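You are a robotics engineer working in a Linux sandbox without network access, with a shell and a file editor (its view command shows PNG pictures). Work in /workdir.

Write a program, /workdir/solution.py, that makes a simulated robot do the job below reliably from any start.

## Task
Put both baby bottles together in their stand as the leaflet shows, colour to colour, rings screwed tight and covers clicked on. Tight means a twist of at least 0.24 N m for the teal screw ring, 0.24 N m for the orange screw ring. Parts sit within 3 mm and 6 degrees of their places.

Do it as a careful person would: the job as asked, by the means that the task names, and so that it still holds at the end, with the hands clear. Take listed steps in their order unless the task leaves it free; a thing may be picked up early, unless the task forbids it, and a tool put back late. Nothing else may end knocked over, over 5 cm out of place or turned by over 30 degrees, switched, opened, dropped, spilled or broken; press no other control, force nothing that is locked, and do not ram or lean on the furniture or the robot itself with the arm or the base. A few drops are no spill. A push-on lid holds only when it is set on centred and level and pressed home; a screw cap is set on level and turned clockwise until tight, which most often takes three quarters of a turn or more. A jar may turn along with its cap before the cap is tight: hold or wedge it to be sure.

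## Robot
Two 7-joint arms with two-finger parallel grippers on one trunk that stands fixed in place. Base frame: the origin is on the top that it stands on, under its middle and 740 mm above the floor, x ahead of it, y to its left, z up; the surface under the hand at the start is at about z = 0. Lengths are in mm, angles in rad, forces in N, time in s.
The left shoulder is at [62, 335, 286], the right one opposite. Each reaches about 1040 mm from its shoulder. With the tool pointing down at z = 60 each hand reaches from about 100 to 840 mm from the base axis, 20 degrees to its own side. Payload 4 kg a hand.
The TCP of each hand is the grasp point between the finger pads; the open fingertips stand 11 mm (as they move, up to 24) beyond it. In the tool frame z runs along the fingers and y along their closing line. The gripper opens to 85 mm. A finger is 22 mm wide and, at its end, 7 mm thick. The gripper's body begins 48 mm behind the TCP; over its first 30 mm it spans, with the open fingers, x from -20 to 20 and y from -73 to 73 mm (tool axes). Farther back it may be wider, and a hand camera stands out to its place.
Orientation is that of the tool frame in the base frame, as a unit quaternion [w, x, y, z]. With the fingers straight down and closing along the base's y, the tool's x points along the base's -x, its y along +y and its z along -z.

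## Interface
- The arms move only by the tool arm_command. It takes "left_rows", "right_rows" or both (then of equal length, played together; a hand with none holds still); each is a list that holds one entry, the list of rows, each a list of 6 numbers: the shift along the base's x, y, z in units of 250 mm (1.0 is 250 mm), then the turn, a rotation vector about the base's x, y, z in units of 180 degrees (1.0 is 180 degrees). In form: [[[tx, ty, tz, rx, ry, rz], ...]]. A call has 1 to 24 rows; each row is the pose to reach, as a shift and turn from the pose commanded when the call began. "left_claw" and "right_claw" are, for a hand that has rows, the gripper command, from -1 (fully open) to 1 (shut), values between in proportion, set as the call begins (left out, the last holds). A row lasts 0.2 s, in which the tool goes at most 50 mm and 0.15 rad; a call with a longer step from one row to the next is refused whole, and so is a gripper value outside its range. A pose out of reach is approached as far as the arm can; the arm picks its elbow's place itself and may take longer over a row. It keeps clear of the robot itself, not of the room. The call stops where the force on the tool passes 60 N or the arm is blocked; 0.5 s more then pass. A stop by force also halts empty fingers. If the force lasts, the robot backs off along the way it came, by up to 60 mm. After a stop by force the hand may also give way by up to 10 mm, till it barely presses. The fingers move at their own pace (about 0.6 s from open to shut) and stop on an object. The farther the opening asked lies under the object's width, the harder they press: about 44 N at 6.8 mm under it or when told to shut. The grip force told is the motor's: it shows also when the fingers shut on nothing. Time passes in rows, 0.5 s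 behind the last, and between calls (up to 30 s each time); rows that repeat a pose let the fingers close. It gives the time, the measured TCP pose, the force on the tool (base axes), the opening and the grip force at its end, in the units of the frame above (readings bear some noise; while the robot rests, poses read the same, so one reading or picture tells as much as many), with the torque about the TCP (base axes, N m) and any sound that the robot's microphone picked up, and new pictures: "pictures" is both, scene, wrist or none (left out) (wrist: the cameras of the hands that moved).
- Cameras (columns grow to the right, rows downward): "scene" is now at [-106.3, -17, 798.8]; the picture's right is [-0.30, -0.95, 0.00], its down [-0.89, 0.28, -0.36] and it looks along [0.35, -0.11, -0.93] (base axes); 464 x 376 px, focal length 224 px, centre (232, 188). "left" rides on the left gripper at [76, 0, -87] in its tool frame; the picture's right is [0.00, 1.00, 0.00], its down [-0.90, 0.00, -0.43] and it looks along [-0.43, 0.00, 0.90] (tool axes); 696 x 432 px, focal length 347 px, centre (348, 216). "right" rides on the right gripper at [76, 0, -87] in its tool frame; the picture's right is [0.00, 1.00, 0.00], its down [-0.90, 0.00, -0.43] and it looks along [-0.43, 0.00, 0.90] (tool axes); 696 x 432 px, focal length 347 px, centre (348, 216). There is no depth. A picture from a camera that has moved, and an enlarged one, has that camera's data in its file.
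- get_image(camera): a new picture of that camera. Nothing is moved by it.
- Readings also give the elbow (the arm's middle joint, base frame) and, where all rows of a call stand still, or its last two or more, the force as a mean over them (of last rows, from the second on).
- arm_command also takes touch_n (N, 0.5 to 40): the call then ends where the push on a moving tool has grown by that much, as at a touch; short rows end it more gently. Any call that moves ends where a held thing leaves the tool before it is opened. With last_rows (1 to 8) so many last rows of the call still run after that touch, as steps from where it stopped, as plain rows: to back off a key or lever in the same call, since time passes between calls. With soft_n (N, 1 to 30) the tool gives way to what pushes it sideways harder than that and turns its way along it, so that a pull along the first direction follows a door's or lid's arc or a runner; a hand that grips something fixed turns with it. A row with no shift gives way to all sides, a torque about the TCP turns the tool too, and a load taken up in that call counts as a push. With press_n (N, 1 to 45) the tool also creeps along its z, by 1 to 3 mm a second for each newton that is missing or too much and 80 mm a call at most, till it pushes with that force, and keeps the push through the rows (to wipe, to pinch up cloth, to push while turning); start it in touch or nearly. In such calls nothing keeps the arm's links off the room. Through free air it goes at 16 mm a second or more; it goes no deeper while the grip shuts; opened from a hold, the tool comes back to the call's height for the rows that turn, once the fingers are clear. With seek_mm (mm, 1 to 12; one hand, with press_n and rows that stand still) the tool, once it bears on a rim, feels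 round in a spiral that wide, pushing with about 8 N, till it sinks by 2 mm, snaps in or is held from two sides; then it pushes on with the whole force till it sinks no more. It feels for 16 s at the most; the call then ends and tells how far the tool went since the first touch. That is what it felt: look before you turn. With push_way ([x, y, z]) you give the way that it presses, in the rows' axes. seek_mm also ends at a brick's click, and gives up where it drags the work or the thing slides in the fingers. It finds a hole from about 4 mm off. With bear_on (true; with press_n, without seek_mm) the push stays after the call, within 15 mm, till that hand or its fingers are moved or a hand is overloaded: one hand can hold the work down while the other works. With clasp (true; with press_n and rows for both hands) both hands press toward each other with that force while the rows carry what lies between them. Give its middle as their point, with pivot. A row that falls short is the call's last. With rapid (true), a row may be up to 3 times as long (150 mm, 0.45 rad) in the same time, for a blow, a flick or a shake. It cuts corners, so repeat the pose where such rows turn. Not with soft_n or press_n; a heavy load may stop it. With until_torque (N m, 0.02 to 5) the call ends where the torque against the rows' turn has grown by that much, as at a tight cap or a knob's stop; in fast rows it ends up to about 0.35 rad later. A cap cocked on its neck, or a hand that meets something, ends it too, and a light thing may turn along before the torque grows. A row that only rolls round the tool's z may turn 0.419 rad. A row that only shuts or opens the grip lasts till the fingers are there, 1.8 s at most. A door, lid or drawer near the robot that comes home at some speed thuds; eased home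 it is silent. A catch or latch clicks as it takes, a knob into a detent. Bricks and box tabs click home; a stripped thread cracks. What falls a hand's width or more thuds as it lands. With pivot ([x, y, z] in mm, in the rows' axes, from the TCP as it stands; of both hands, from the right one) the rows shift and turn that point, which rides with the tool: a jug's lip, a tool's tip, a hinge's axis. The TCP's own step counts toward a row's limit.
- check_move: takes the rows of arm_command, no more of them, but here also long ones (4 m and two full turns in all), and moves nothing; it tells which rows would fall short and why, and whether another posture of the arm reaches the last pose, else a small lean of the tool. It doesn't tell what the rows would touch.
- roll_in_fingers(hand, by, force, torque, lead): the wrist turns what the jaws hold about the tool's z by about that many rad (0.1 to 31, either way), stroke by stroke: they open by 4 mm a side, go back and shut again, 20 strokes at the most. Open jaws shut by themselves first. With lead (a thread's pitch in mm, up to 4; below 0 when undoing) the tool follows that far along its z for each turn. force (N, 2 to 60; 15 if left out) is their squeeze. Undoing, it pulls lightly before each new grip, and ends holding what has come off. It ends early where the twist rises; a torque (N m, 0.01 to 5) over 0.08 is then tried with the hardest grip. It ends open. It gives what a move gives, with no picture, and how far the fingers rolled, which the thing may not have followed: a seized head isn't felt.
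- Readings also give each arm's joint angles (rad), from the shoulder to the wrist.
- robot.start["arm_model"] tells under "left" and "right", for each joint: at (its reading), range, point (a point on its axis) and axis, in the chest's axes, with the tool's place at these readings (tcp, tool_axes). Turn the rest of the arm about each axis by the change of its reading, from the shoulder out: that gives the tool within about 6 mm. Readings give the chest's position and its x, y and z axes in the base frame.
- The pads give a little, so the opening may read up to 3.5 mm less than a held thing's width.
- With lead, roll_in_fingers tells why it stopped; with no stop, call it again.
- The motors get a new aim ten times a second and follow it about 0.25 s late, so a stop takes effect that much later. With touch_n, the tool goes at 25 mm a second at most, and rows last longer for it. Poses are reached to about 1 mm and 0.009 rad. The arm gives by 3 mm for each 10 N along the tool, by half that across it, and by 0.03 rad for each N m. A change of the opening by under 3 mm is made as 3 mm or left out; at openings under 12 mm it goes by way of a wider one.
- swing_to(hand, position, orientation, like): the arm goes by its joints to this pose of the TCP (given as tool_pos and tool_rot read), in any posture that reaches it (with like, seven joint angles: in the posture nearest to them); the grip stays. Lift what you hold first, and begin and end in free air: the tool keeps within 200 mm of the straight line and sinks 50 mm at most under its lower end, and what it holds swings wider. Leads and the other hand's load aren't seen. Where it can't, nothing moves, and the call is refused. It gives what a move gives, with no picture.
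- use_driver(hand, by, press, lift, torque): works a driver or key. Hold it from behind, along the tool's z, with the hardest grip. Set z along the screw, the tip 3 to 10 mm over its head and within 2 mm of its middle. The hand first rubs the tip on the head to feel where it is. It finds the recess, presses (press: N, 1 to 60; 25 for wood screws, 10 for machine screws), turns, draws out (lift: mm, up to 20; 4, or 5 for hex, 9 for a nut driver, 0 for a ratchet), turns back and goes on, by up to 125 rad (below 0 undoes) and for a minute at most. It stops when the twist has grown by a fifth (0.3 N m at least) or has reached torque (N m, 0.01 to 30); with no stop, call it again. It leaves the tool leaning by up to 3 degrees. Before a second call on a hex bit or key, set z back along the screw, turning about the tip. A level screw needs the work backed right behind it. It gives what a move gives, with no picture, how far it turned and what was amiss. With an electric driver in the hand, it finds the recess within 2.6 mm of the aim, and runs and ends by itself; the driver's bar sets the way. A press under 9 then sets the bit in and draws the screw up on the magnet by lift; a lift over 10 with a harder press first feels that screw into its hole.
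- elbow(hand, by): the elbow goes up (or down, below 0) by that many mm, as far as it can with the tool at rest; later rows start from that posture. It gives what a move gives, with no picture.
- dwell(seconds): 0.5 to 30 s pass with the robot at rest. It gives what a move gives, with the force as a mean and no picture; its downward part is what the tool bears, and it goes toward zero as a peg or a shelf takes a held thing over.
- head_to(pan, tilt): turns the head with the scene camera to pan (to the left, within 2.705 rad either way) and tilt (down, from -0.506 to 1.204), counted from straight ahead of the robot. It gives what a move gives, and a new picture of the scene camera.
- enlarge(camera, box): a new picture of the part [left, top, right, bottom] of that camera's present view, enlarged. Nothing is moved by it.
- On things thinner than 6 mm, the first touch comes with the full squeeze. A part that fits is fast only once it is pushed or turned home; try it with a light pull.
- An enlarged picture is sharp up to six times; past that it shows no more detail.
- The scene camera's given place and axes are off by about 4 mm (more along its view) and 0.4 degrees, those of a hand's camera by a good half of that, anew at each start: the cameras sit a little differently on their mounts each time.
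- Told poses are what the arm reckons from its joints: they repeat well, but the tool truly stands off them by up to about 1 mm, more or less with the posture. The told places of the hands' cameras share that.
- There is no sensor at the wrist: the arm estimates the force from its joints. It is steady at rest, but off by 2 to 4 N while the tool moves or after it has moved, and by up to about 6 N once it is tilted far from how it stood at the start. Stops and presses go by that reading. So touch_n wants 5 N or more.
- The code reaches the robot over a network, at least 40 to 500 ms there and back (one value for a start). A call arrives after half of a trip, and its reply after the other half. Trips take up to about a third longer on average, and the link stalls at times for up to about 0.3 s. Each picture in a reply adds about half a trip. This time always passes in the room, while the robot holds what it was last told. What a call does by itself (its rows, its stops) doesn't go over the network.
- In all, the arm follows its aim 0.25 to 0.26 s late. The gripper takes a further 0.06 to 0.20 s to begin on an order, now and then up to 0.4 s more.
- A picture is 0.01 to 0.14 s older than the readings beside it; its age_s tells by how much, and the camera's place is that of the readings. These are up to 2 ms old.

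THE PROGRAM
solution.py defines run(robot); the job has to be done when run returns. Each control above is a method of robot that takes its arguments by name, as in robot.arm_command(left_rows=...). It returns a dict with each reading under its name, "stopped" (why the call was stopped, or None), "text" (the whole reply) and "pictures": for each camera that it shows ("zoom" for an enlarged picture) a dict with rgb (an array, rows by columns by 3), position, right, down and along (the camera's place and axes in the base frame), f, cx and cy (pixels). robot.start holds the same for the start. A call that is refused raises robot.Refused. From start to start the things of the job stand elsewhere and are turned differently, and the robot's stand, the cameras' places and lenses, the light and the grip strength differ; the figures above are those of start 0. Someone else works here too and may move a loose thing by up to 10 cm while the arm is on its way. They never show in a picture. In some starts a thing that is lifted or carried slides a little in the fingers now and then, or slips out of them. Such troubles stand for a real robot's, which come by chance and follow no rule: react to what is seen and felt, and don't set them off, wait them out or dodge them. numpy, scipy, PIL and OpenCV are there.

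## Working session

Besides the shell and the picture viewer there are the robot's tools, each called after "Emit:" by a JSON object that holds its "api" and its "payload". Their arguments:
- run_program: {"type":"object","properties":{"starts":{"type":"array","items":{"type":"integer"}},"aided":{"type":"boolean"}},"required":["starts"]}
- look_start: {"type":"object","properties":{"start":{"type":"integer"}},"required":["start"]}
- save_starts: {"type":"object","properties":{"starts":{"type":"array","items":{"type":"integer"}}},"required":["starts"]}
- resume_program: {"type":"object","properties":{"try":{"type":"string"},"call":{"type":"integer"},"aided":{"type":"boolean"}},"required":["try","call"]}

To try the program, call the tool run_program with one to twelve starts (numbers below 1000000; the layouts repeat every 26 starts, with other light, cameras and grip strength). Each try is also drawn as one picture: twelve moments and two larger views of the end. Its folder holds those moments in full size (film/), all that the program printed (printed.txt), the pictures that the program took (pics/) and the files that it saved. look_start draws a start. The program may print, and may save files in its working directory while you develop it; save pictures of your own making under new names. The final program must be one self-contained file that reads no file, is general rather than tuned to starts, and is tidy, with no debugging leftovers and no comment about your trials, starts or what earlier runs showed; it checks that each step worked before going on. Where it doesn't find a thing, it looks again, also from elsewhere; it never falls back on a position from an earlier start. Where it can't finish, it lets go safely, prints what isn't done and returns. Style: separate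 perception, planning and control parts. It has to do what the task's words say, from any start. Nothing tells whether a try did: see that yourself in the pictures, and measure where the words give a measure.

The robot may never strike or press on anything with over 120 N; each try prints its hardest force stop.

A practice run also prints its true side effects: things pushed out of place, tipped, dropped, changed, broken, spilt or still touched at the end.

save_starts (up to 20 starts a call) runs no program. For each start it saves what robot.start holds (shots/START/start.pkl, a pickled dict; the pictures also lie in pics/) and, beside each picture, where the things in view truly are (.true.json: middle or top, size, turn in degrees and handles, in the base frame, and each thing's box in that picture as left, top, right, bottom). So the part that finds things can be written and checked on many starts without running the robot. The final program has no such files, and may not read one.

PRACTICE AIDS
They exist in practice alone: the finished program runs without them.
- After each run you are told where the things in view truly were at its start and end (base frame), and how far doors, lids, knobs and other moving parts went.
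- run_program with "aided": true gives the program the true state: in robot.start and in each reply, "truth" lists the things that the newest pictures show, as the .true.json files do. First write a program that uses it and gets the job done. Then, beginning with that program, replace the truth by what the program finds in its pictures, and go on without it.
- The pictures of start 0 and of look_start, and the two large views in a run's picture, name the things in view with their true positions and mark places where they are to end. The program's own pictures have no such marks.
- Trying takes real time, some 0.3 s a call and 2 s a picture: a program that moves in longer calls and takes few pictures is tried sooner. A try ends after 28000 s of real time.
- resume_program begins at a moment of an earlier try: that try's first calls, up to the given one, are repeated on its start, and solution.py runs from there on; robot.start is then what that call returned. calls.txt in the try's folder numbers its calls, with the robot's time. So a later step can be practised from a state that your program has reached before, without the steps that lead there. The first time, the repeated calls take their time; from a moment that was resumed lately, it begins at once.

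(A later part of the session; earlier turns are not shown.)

View /workdir/view/v.png

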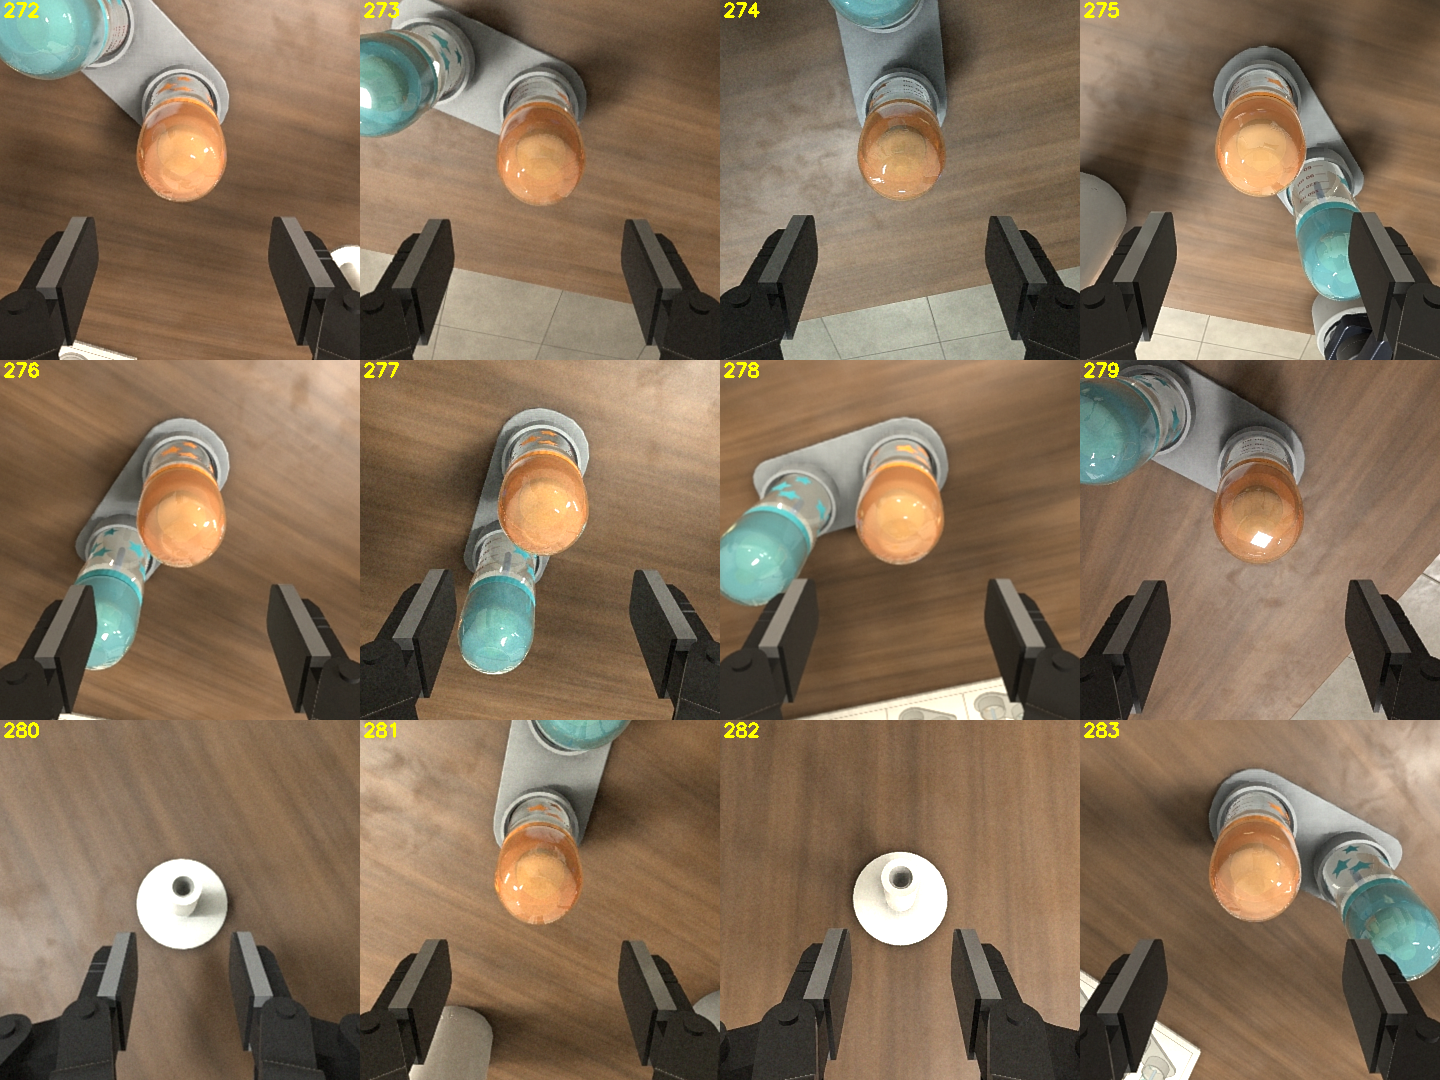

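```bash
cd /workdir; ls runs/042_start283; ls runs/042_start283/pics | grep png | wc -l; cat runs/042_start283/calls.txt | cut -c1-170 | sed -n 1,400p | awk 'NR>60 && NR<260'
```

```text
calls.txt
film
film.png
pics
printed.txt
solution.py
175
61 126.4 s get_image
62 128.8 s swing_to
63 129.0 s get_image
64 131.1 s arm_command
65 131.3 s get_image
66 132.6 s arm_command
67 134.3 s arm_command
68 134.5 s get_image
69 137.4 s arm_command
70 139.2 s arm_command
71 140.7 s arm_command
72 140.8 s get_image
73 142.3 s arm_command
74 145.7 s arm_command
75 148.2 s swing_to
76 150.7 s swing_to
77 153.2 s swing_to
78 156.2 s swing_to
79 156.5 s get_image
80 158.7 s arm_command
81 161.3 s arm_command
82 162.7 s swing_to
83 164.8 s swing_to
84 165.0 s get_image
85 166.5 s arm_command
86 166.8 s get_image
87 169.3 s arm_command
88 170.4 s arm_command
89 171.5 s arm_command
90 173.5 s arm_command
91 174.8 s arm_command
92 177.4 s arm_command
93 177.6 s get_image
94 179.3 s swing_to
95 181.9 s swing_to
96 182.1 s get_image
97 184.2 s arm_command
98 184.5 s get_image
99 185.8 s arm_command
100 187.0 s arm_command
101 188.7 s arm_command
102 188.9 s get_image
103 191.8 s arm_command
104 193.2 s swing_to
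105 195.7 s swing_to
106 195.9 s get_image
107 197.8 s arm_command
108 200.5 s arm_command
109 202.2 s arm_command
110 203.7 s arm_command
111 205.3 s arm_command
112 205.6 s get_image
113 207.4 s arm_command
114 209.0 s arm_command
115 210.6 s swing_to
116 212.7 s swing_to
117 212.9 s get_image
118 214.8 s swing_to
119 219.6 s swing_to
120 219.8 s get_image
121 222.7 s swing_to
122 225.8 s swing_to
123 228.7 s swing_to
124 231.5 s swing_to
125 231.7 s get_image
126 239.7 s arm_command
127 243.1 s swing_to
128 243.3 s get_image
129 245.0 s arm_command
130 245.2 s get_image
131 248.0 s arm_command
132 249.2 s arm_command
133 251.2 s arm_command
134 252.5 s arm_command
135 255.0 s arm_command
136 255.2 s get_image
137 257.6 s swing_to
138 259.1 s swing_to
139 259.3 s get_image
140 261.5 s arm_command
141 261.7 s get_image
142 263.1 s arm_command
143 264.2 s arm_command
144 265.9 s arm_command
145 266.1 s get_image
146 267.4 s arm_command
147 268.6 s arm_command
148 271.4 s arm_command
149 272.9 s arm_command
150 274.4 s arm_command
151 274.6 s get_image
152 276.1 s arm_command
153 280.6 s arm_command
154 283.0 s swing_to
155 285.3 s swing_to
156 289.3 s swing_to
157 292.0 s swing_to
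158 292.2 s get_image
159 293.9 s arm_command
160 294.1 s get_image
161 296.8 s arm_command
162 297.9 s arm_command
163 298.9 s arm_command
164 300.4 s arm_command
165 301.8 s arm_command
166 304.7 s arm_command
167 304.9 s get_image
168 307.7 s swing_to
169 312.4 s swing_to
170 312.6 s get_image
171 314.9 s arm_command
172 315.1 s get_image
173 316.4 s arm_command
174 317.6 s arm_command
175 322.3 s arm_command
176 323.8 s arm_command
177 325.3 s arm_command
178 325.5 s get_image
179 327.0 s arm_command
180 329.2 s arm_command
181 333.1 s swing_to
182 336.9 s swing_to
183 337.1 s get_image
184 338.5 s arm_command
185 341.2 s swing_to
186 344.1 s swing_to
187 346.5 s swing_to
188 348.8 s swing_to
189 349.0 s get_image
190 351.9 s swing_to
191 354.7 s swing_to
192 358.2 s swing_to
193 360.9 s swing_to
194 361.1 s get_image
195 367.8 s swing_to
196 368.1 s get_image
197 381.5 s swing_to
198 381.7 s get_image
199 385.7 s swing_to
200 387.8 s swing_to
201 389.9 s swing_to
202 392.7 s swing_to
203 393.0 s get_image
204 397.4 s swing_to
205 401.2 s swing_to
206 401.4 s get_image
207 405.4 s swing_to
208 411.4 s swing_to
209 411.6 s get_image
210 412.1 s enlarge
211 412.4 s enlarge
212 412.7 s enlarge
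213 413.0 s enlarge
214 413.3 s enlarge
215 413.6 s enlarge
216 413.9 s enlarge
217 414.2 s enlarge
218 414.6 s enlarge
219 417.2 s swing_to
220 419.4 s swing_to
221 419.6 s get_image
222 424.2 s swing_to
223 424.4 s get_image
224 427.5 s swing_to
225 429.9 s swing_to
226 433.9 s swing_to
227 438.0 s swing_to
228 438.2 s get_image
229 441.1 s swing_to
230 441.4 s get_image
231 444.6 s swing_to
232 447.3 s swing_to
233 449.6 s swing_to
234 451.9 s swing_to
235 452.0 s get_image
236 453.9 s swing_to
237 456.5 s swing_to
238 456.7 s get_image
239 458.8 s swing_to
240 461.2 s swing_to
241 461.5 s get_image
242 463.2 s swing_to
243 466.2 s swing_to
244 466.4 s get_image
245 469.9 s swing_to
246 472.3 s swing_to
247 475.7 s swing_to
248 478.3 s swing_to
249 478.5 s get_image
250 482.5 s swing_to
251 482.7 s get_image
252 485.8 s swing_to
253 487.7 s swing_to
254 491.9 s swing_to
255 495.3 s swing_to
256 495.5 s get_image
257 498.6 s swing_to
258 501.8 s swing_to
259 507.5 s swing_to
```

```bash
cd /workdir; for s in 280 282 281; do echo == $s; ls runs/042_start$s/pics | grep png | tr '\n' ' '; echo; wc -l runs/042_start$s/calls.txt; cat runs/042_start$s/printed.txt; ls runs/042_start$s/film; done; df -h /workdir | tail -1
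```

```text
== 280
000_left.png 000_right.png 000_scene.png 006_scene.png 007_zoom.png 008_zoom.png 009_zoom.png 010_zoom.png 011_zoom.png 012_zoom.png 013_zoom.png 014_zoom.png 015_zoom.png 016_zoom.png 017_zoom.png 018_zoom.png 022_left.png 025_left.png 028_left.png 034_right.png 037_right.png 040_right.png 046_left.png 050_left.png 052_left.png 061_left.png 063_left.png 065_left.png 070_left.png 077_left.png 083_left.png 085_left.png 091_left.png 095_left.png 097_left.png 102_left.png 110_left.png 117_left.png 119_left.png 126_left.png 130_left.png 132_left.png 139_left.png 148_right.png 150_right.png 155_right.png 162_right.png 164_right.png 171_right.png 177_right.png 179_right.png 185_right.png 187_right.png 189_right.png 193_right.png 201_right.png 210_left.png 212_left.png 220_left.png 222_left.png 224_left.png 226_left.png 236_left.png 240_left.png 243_left.png 250_left.png 252_left.png 254_left.png 257_left.png 264_left.png 268_left.png 309_right.png 320_left.png 359_left.png 361_left.png 366_left.png 369_left.png 371_left.png 375_left.png 382_left.png 386_left.png 422_left.png 433_right.png 483_left.png 485_left.png 494_left.png 500_right.png 502_right.png 508_right.png 511_right.png 513_right.png 517_right.png 523_right.png 531_left.png 542_right.png 544_right.png 552_right.png 555_right.png 557_right.png 561_right.png 567_right.png 574_left.png 584_left.png 586_left.png 595_left.png 
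546 runs/042_start280/calls.txt
100 s: the bottle of the teal bottle is in place
135 s: the bottle of the orange bottle is in place
176 s: the vent of the teal bottle is in place
226 s: the vent of the orange bottle is in place
266 s: the teat of the teal bottle is in place
310 s: the teat of the orange bottle is in place
465 s: the teal ring took a twist of 0.71 N m
485 s: the ring of the teal bottle is in place
646 s: the orange ring took a twist of 0.56 N m
670 s: the ring of the orange bottle is in place
762 s: the cover of the teal bottle is in place
828 s: the cover of the orange bottle is in place
Both bottles are put together.
00_0s.png
01_44s.png
02_72s.png
03_110s.png
04_160s.png
05_205s.png
06_286s.png
07_356s.png
08_490s.png
09_670s.png
10_744s.png
11_856s.png
== 282
000_left.png 000_right.png 000_scene.png 006_scene.png 007_zoom.png 008_zoom.png 009_zoom.png 010_zoom.png 011_zoom.png 012_zoom.png 013_zoom.png 014_zoom.png 015_zoom.png 019_left.png 022_left.png 025_left.png 031_right.png 034_right.png 037_right.png 039_right.png 047_left.png 049_left.png 058_left.png 061_left.png 063_left.png 065_left.png 073_left.png 078_left.png 080_left.png 088_left.png 091_left.png 093_left.png 096_left.png 101_left.png 108_left.png 110_left.png 116_left.png 119_left.png 121_left.png 126_left.png 135_right.png 137_right.png 143_right.png 147_right.png 149_right.png 156_right.png 161_right.png 164_right.png 169_right.png 171_right.png 174_right.png 178_right.png 188_right.png 193_right.png 199_right.png 201_right.png 210_right.png 214_right.png 216_right.png 224_right.png 226_right.png 228_right.png 231_right.png 240_right.png 245_right.png 247_right.png 253_right.png 255_right.png 257_right.png 259_right.png 266_right.png 270_right.png 309_left.png 318_right.png 361_right.png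 363_right.png 367_right.png 369_right.png 376_right.png 378_right.png 380_right.png 384_right.png 391_right.png 396_right.png 434_right.png 443_left.png 484_left.png 486_left.png 491_left.png 493_left.png 495_left.png 498_left.png 504_left.png 508_left.png 518_left.png 520_left.png 525_left.png 528_left.png 530_left.png 534_left.png 539_left.png 543_left.png 552_left.png 554_left.png 565_left.png 
518 runs/042_start282/calls.txt
109 s: the bottle of the teal bottle is in place
145 s: the bottle of the orange bottle is in place
186 s: the vent of the teal bottle is in place
235 s: the vent of the orange bottle is in place
279 s: the teat of the teal bottle is in place
353 s: the teat of the orange bottle is in place
516 s: the teal ring took a twist of 0.65 N m
540 s: the ring of the teal bottle is in place
726 s: the orange ring took a twist of 0.85 N m
748 s: the ring of the orange bottle is in place
798 s: the cover of the teal bottle is in place
848 s: the cover of the orange bottle is in place
Both bottles are put together.
00_0s.png
01_44s.png
02_76s.png
03_116s.png
04_149s.png
05_220s.png
06_274s.png
07_384s.png
08_479s.png
09_661s.png
10_774s.png
11_880s.png
== 281
000_left.png 000_right.png 000_scene.png 005_scene.png 006_zoom.png 007_zoom.png 008_zoom.png 009_zoom.png 010_zoom.png 011_zoom.png 012_zoom.png 013_zoom.png 014_zoom.png 018_left.png 021_left.png 024_left.png 030_right.png 033_right.png 036_right.png 038_right.png 043_right.png 046_right.png 052_right.png 055_right.png 057_right.png 062_right.png 068_right.png 077_left.png 079_left.png 088_left.png 090_left.png 093_left.png 096_left.png 104_left.png 110_left.png 112_left.png 119_left.png 123_left.png 125_left.png 131_left.png 137_left.png 139_left.png 145_left.png 148_left.png 150_left.png 157_left.png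 163_left.png 165_left.png 171_left.png 173_left.png 175_left.png 179_left.png 188_left.png 197_right.png 199_right.png 205_right.png 207_right.png 209_right.png 213_right.png 222_right.png 230_left.png 232_left.png 237_left.png 239_left.png 242_left.png 246_left.png 252_left.png 256_left.png 294_left.png 303_right.png 345_right.png 347_right.png 354_right.png 357_right.png 359_right.png 361_right.png 365_right.png 369_right.png 410_left.png 420_right.png 471_left.png 473_left.png 481_left.png 483_left.png 485_left.png 489_left.png 495_left.png 499_left.png 511_right.png 513_right.png 518_right.png 521_right.png 523_right.png 527_right.png 534_right.png 539_right.png 
499 runs/042_start281/calls.txt
97 s: the bottle of the teal bottle is in place
143 s: the bottle of the orange bottle is in place
182 s: the vent of the teal bottle is in place
220 s: the vent of the orange bottle is in place
260 s: the teat of the teal bottle is in place
304 s: the teat of the orange bottle is in place
465 s: the teal ring took a twist of 0.69 N m
488 s: the ring of the teal bottle is in place
667 s: the orange ring took a twist of 0.54 N m
691 s: the ring of the orange bottle is in place
745 s: the cover of the teal bottle is in place
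803 s: the cover of the orange bottle is in place
Both bottles are put together.
00_0s.png
01_44s.png
02_71s.png
03_107s.png
04_137s.png
05_200s.png
06_251s.png
07_348s.png
08_434s.png
09_598s.png
10_704s.png
11_812s.png
/dev/vda        252G   13G   69G  16% /
```

View /workdir/runs/042_start280/film.png

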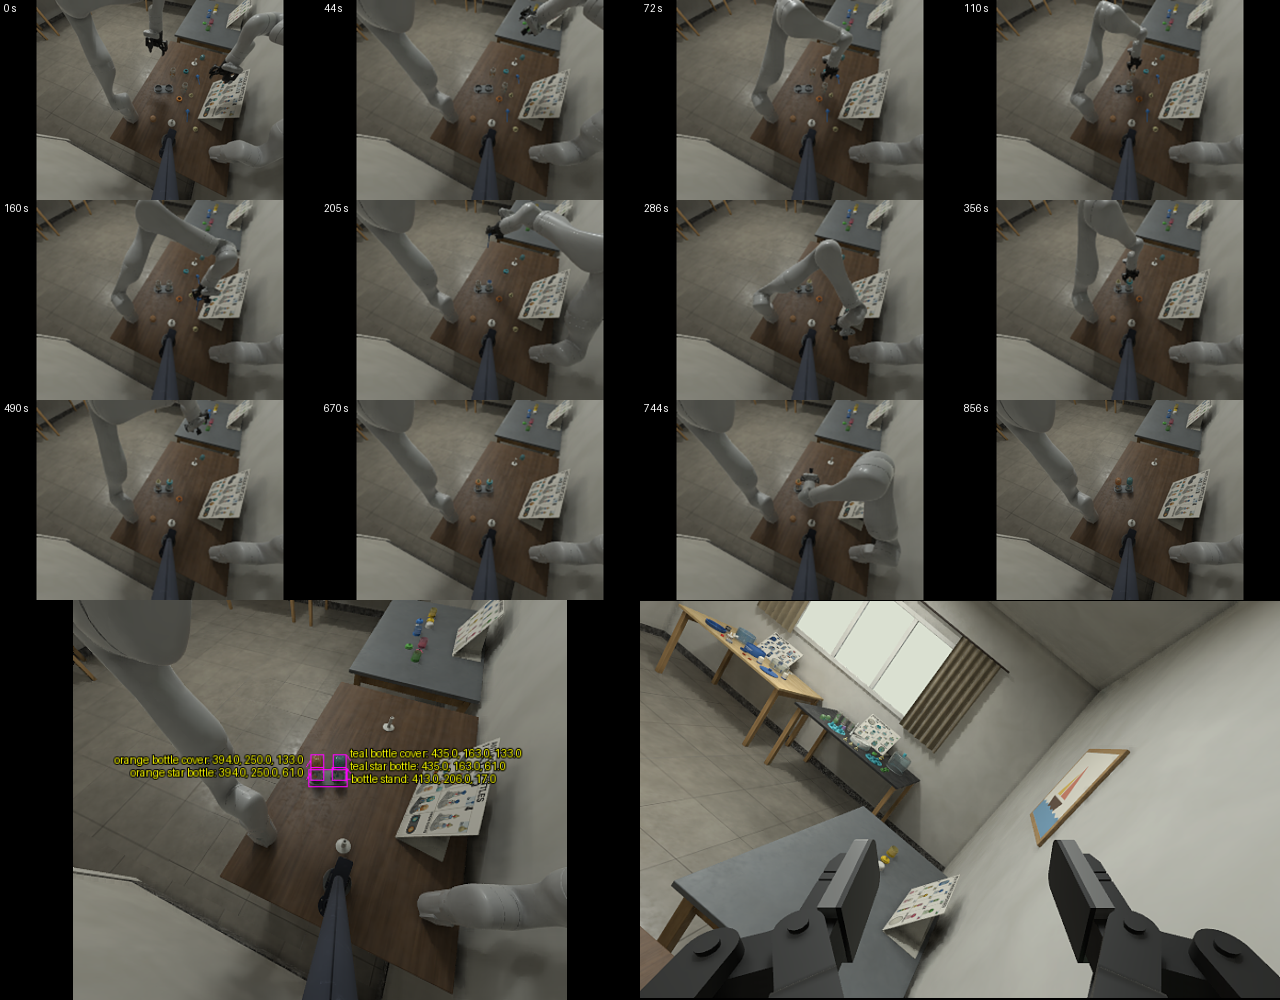

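View /workdir/runs/042_start282/film.png

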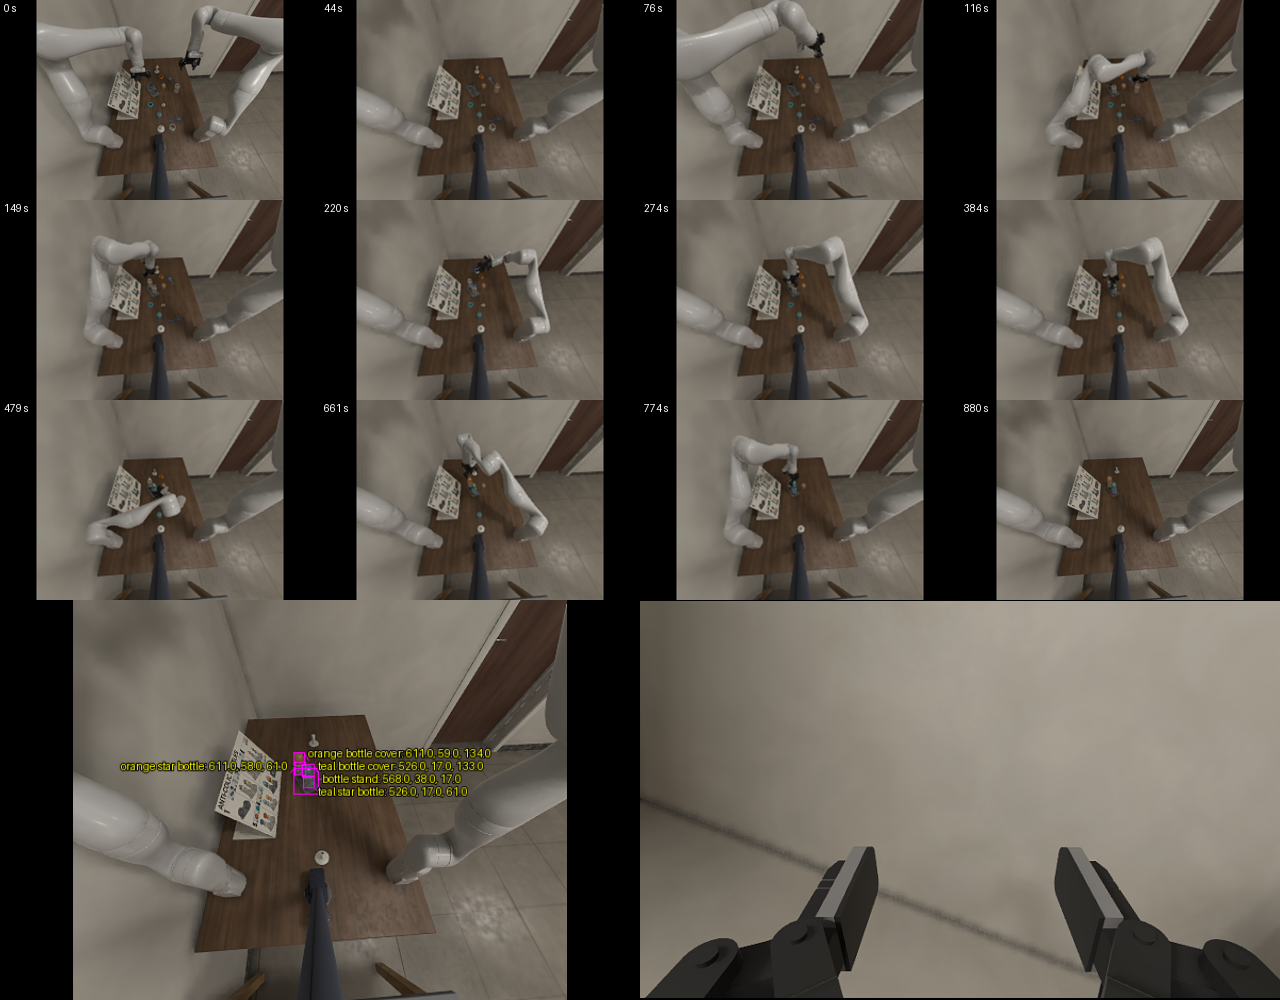

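```bash
cd /workdir; echo; tail -22 runs/042_start280/calls.txt; tail -14 runs/042_start282/calls.txt
```

```text
525 822.6 s arm_command
526 824.5 s arm_command
527 826.6 s arm_command
528 827.6 s arm_command
529 830.0 s arm_command
530 832.2 s swing_to
531 834.2 s swing_to
532 834.2 s get_image
533 835.5 s arm_command
534 835.6 s get_image
535 838.0 s arm_command
536 839.0 s arm_command
537 840.0 s arm_command
538 842.1 s arm_command
539 843.2 s arm_command
540 846.2 s arm_command
541 847.6 s arm_command
542 849.4 s arm_command
543 849.5 s get_image
544 851.1 s arm_command
545 853.1 s arm_command
546 856.3 s swing_to
505 856.7 s get_image
506 859.4 s arm_command
507 860.5 s arm_command
508 861.6 s arm_command
509 863.3 s arm_command
510 864.6 s arm_command
511 867.7 s arm_command
512 869.2 s arm_command
513 870.6 s arm_command
514 872.5 s arm_command
515 872.7 s get_image
516 874.3 s arm_command
517 876.5 s arm_command
518 880.1 s swing_to
```

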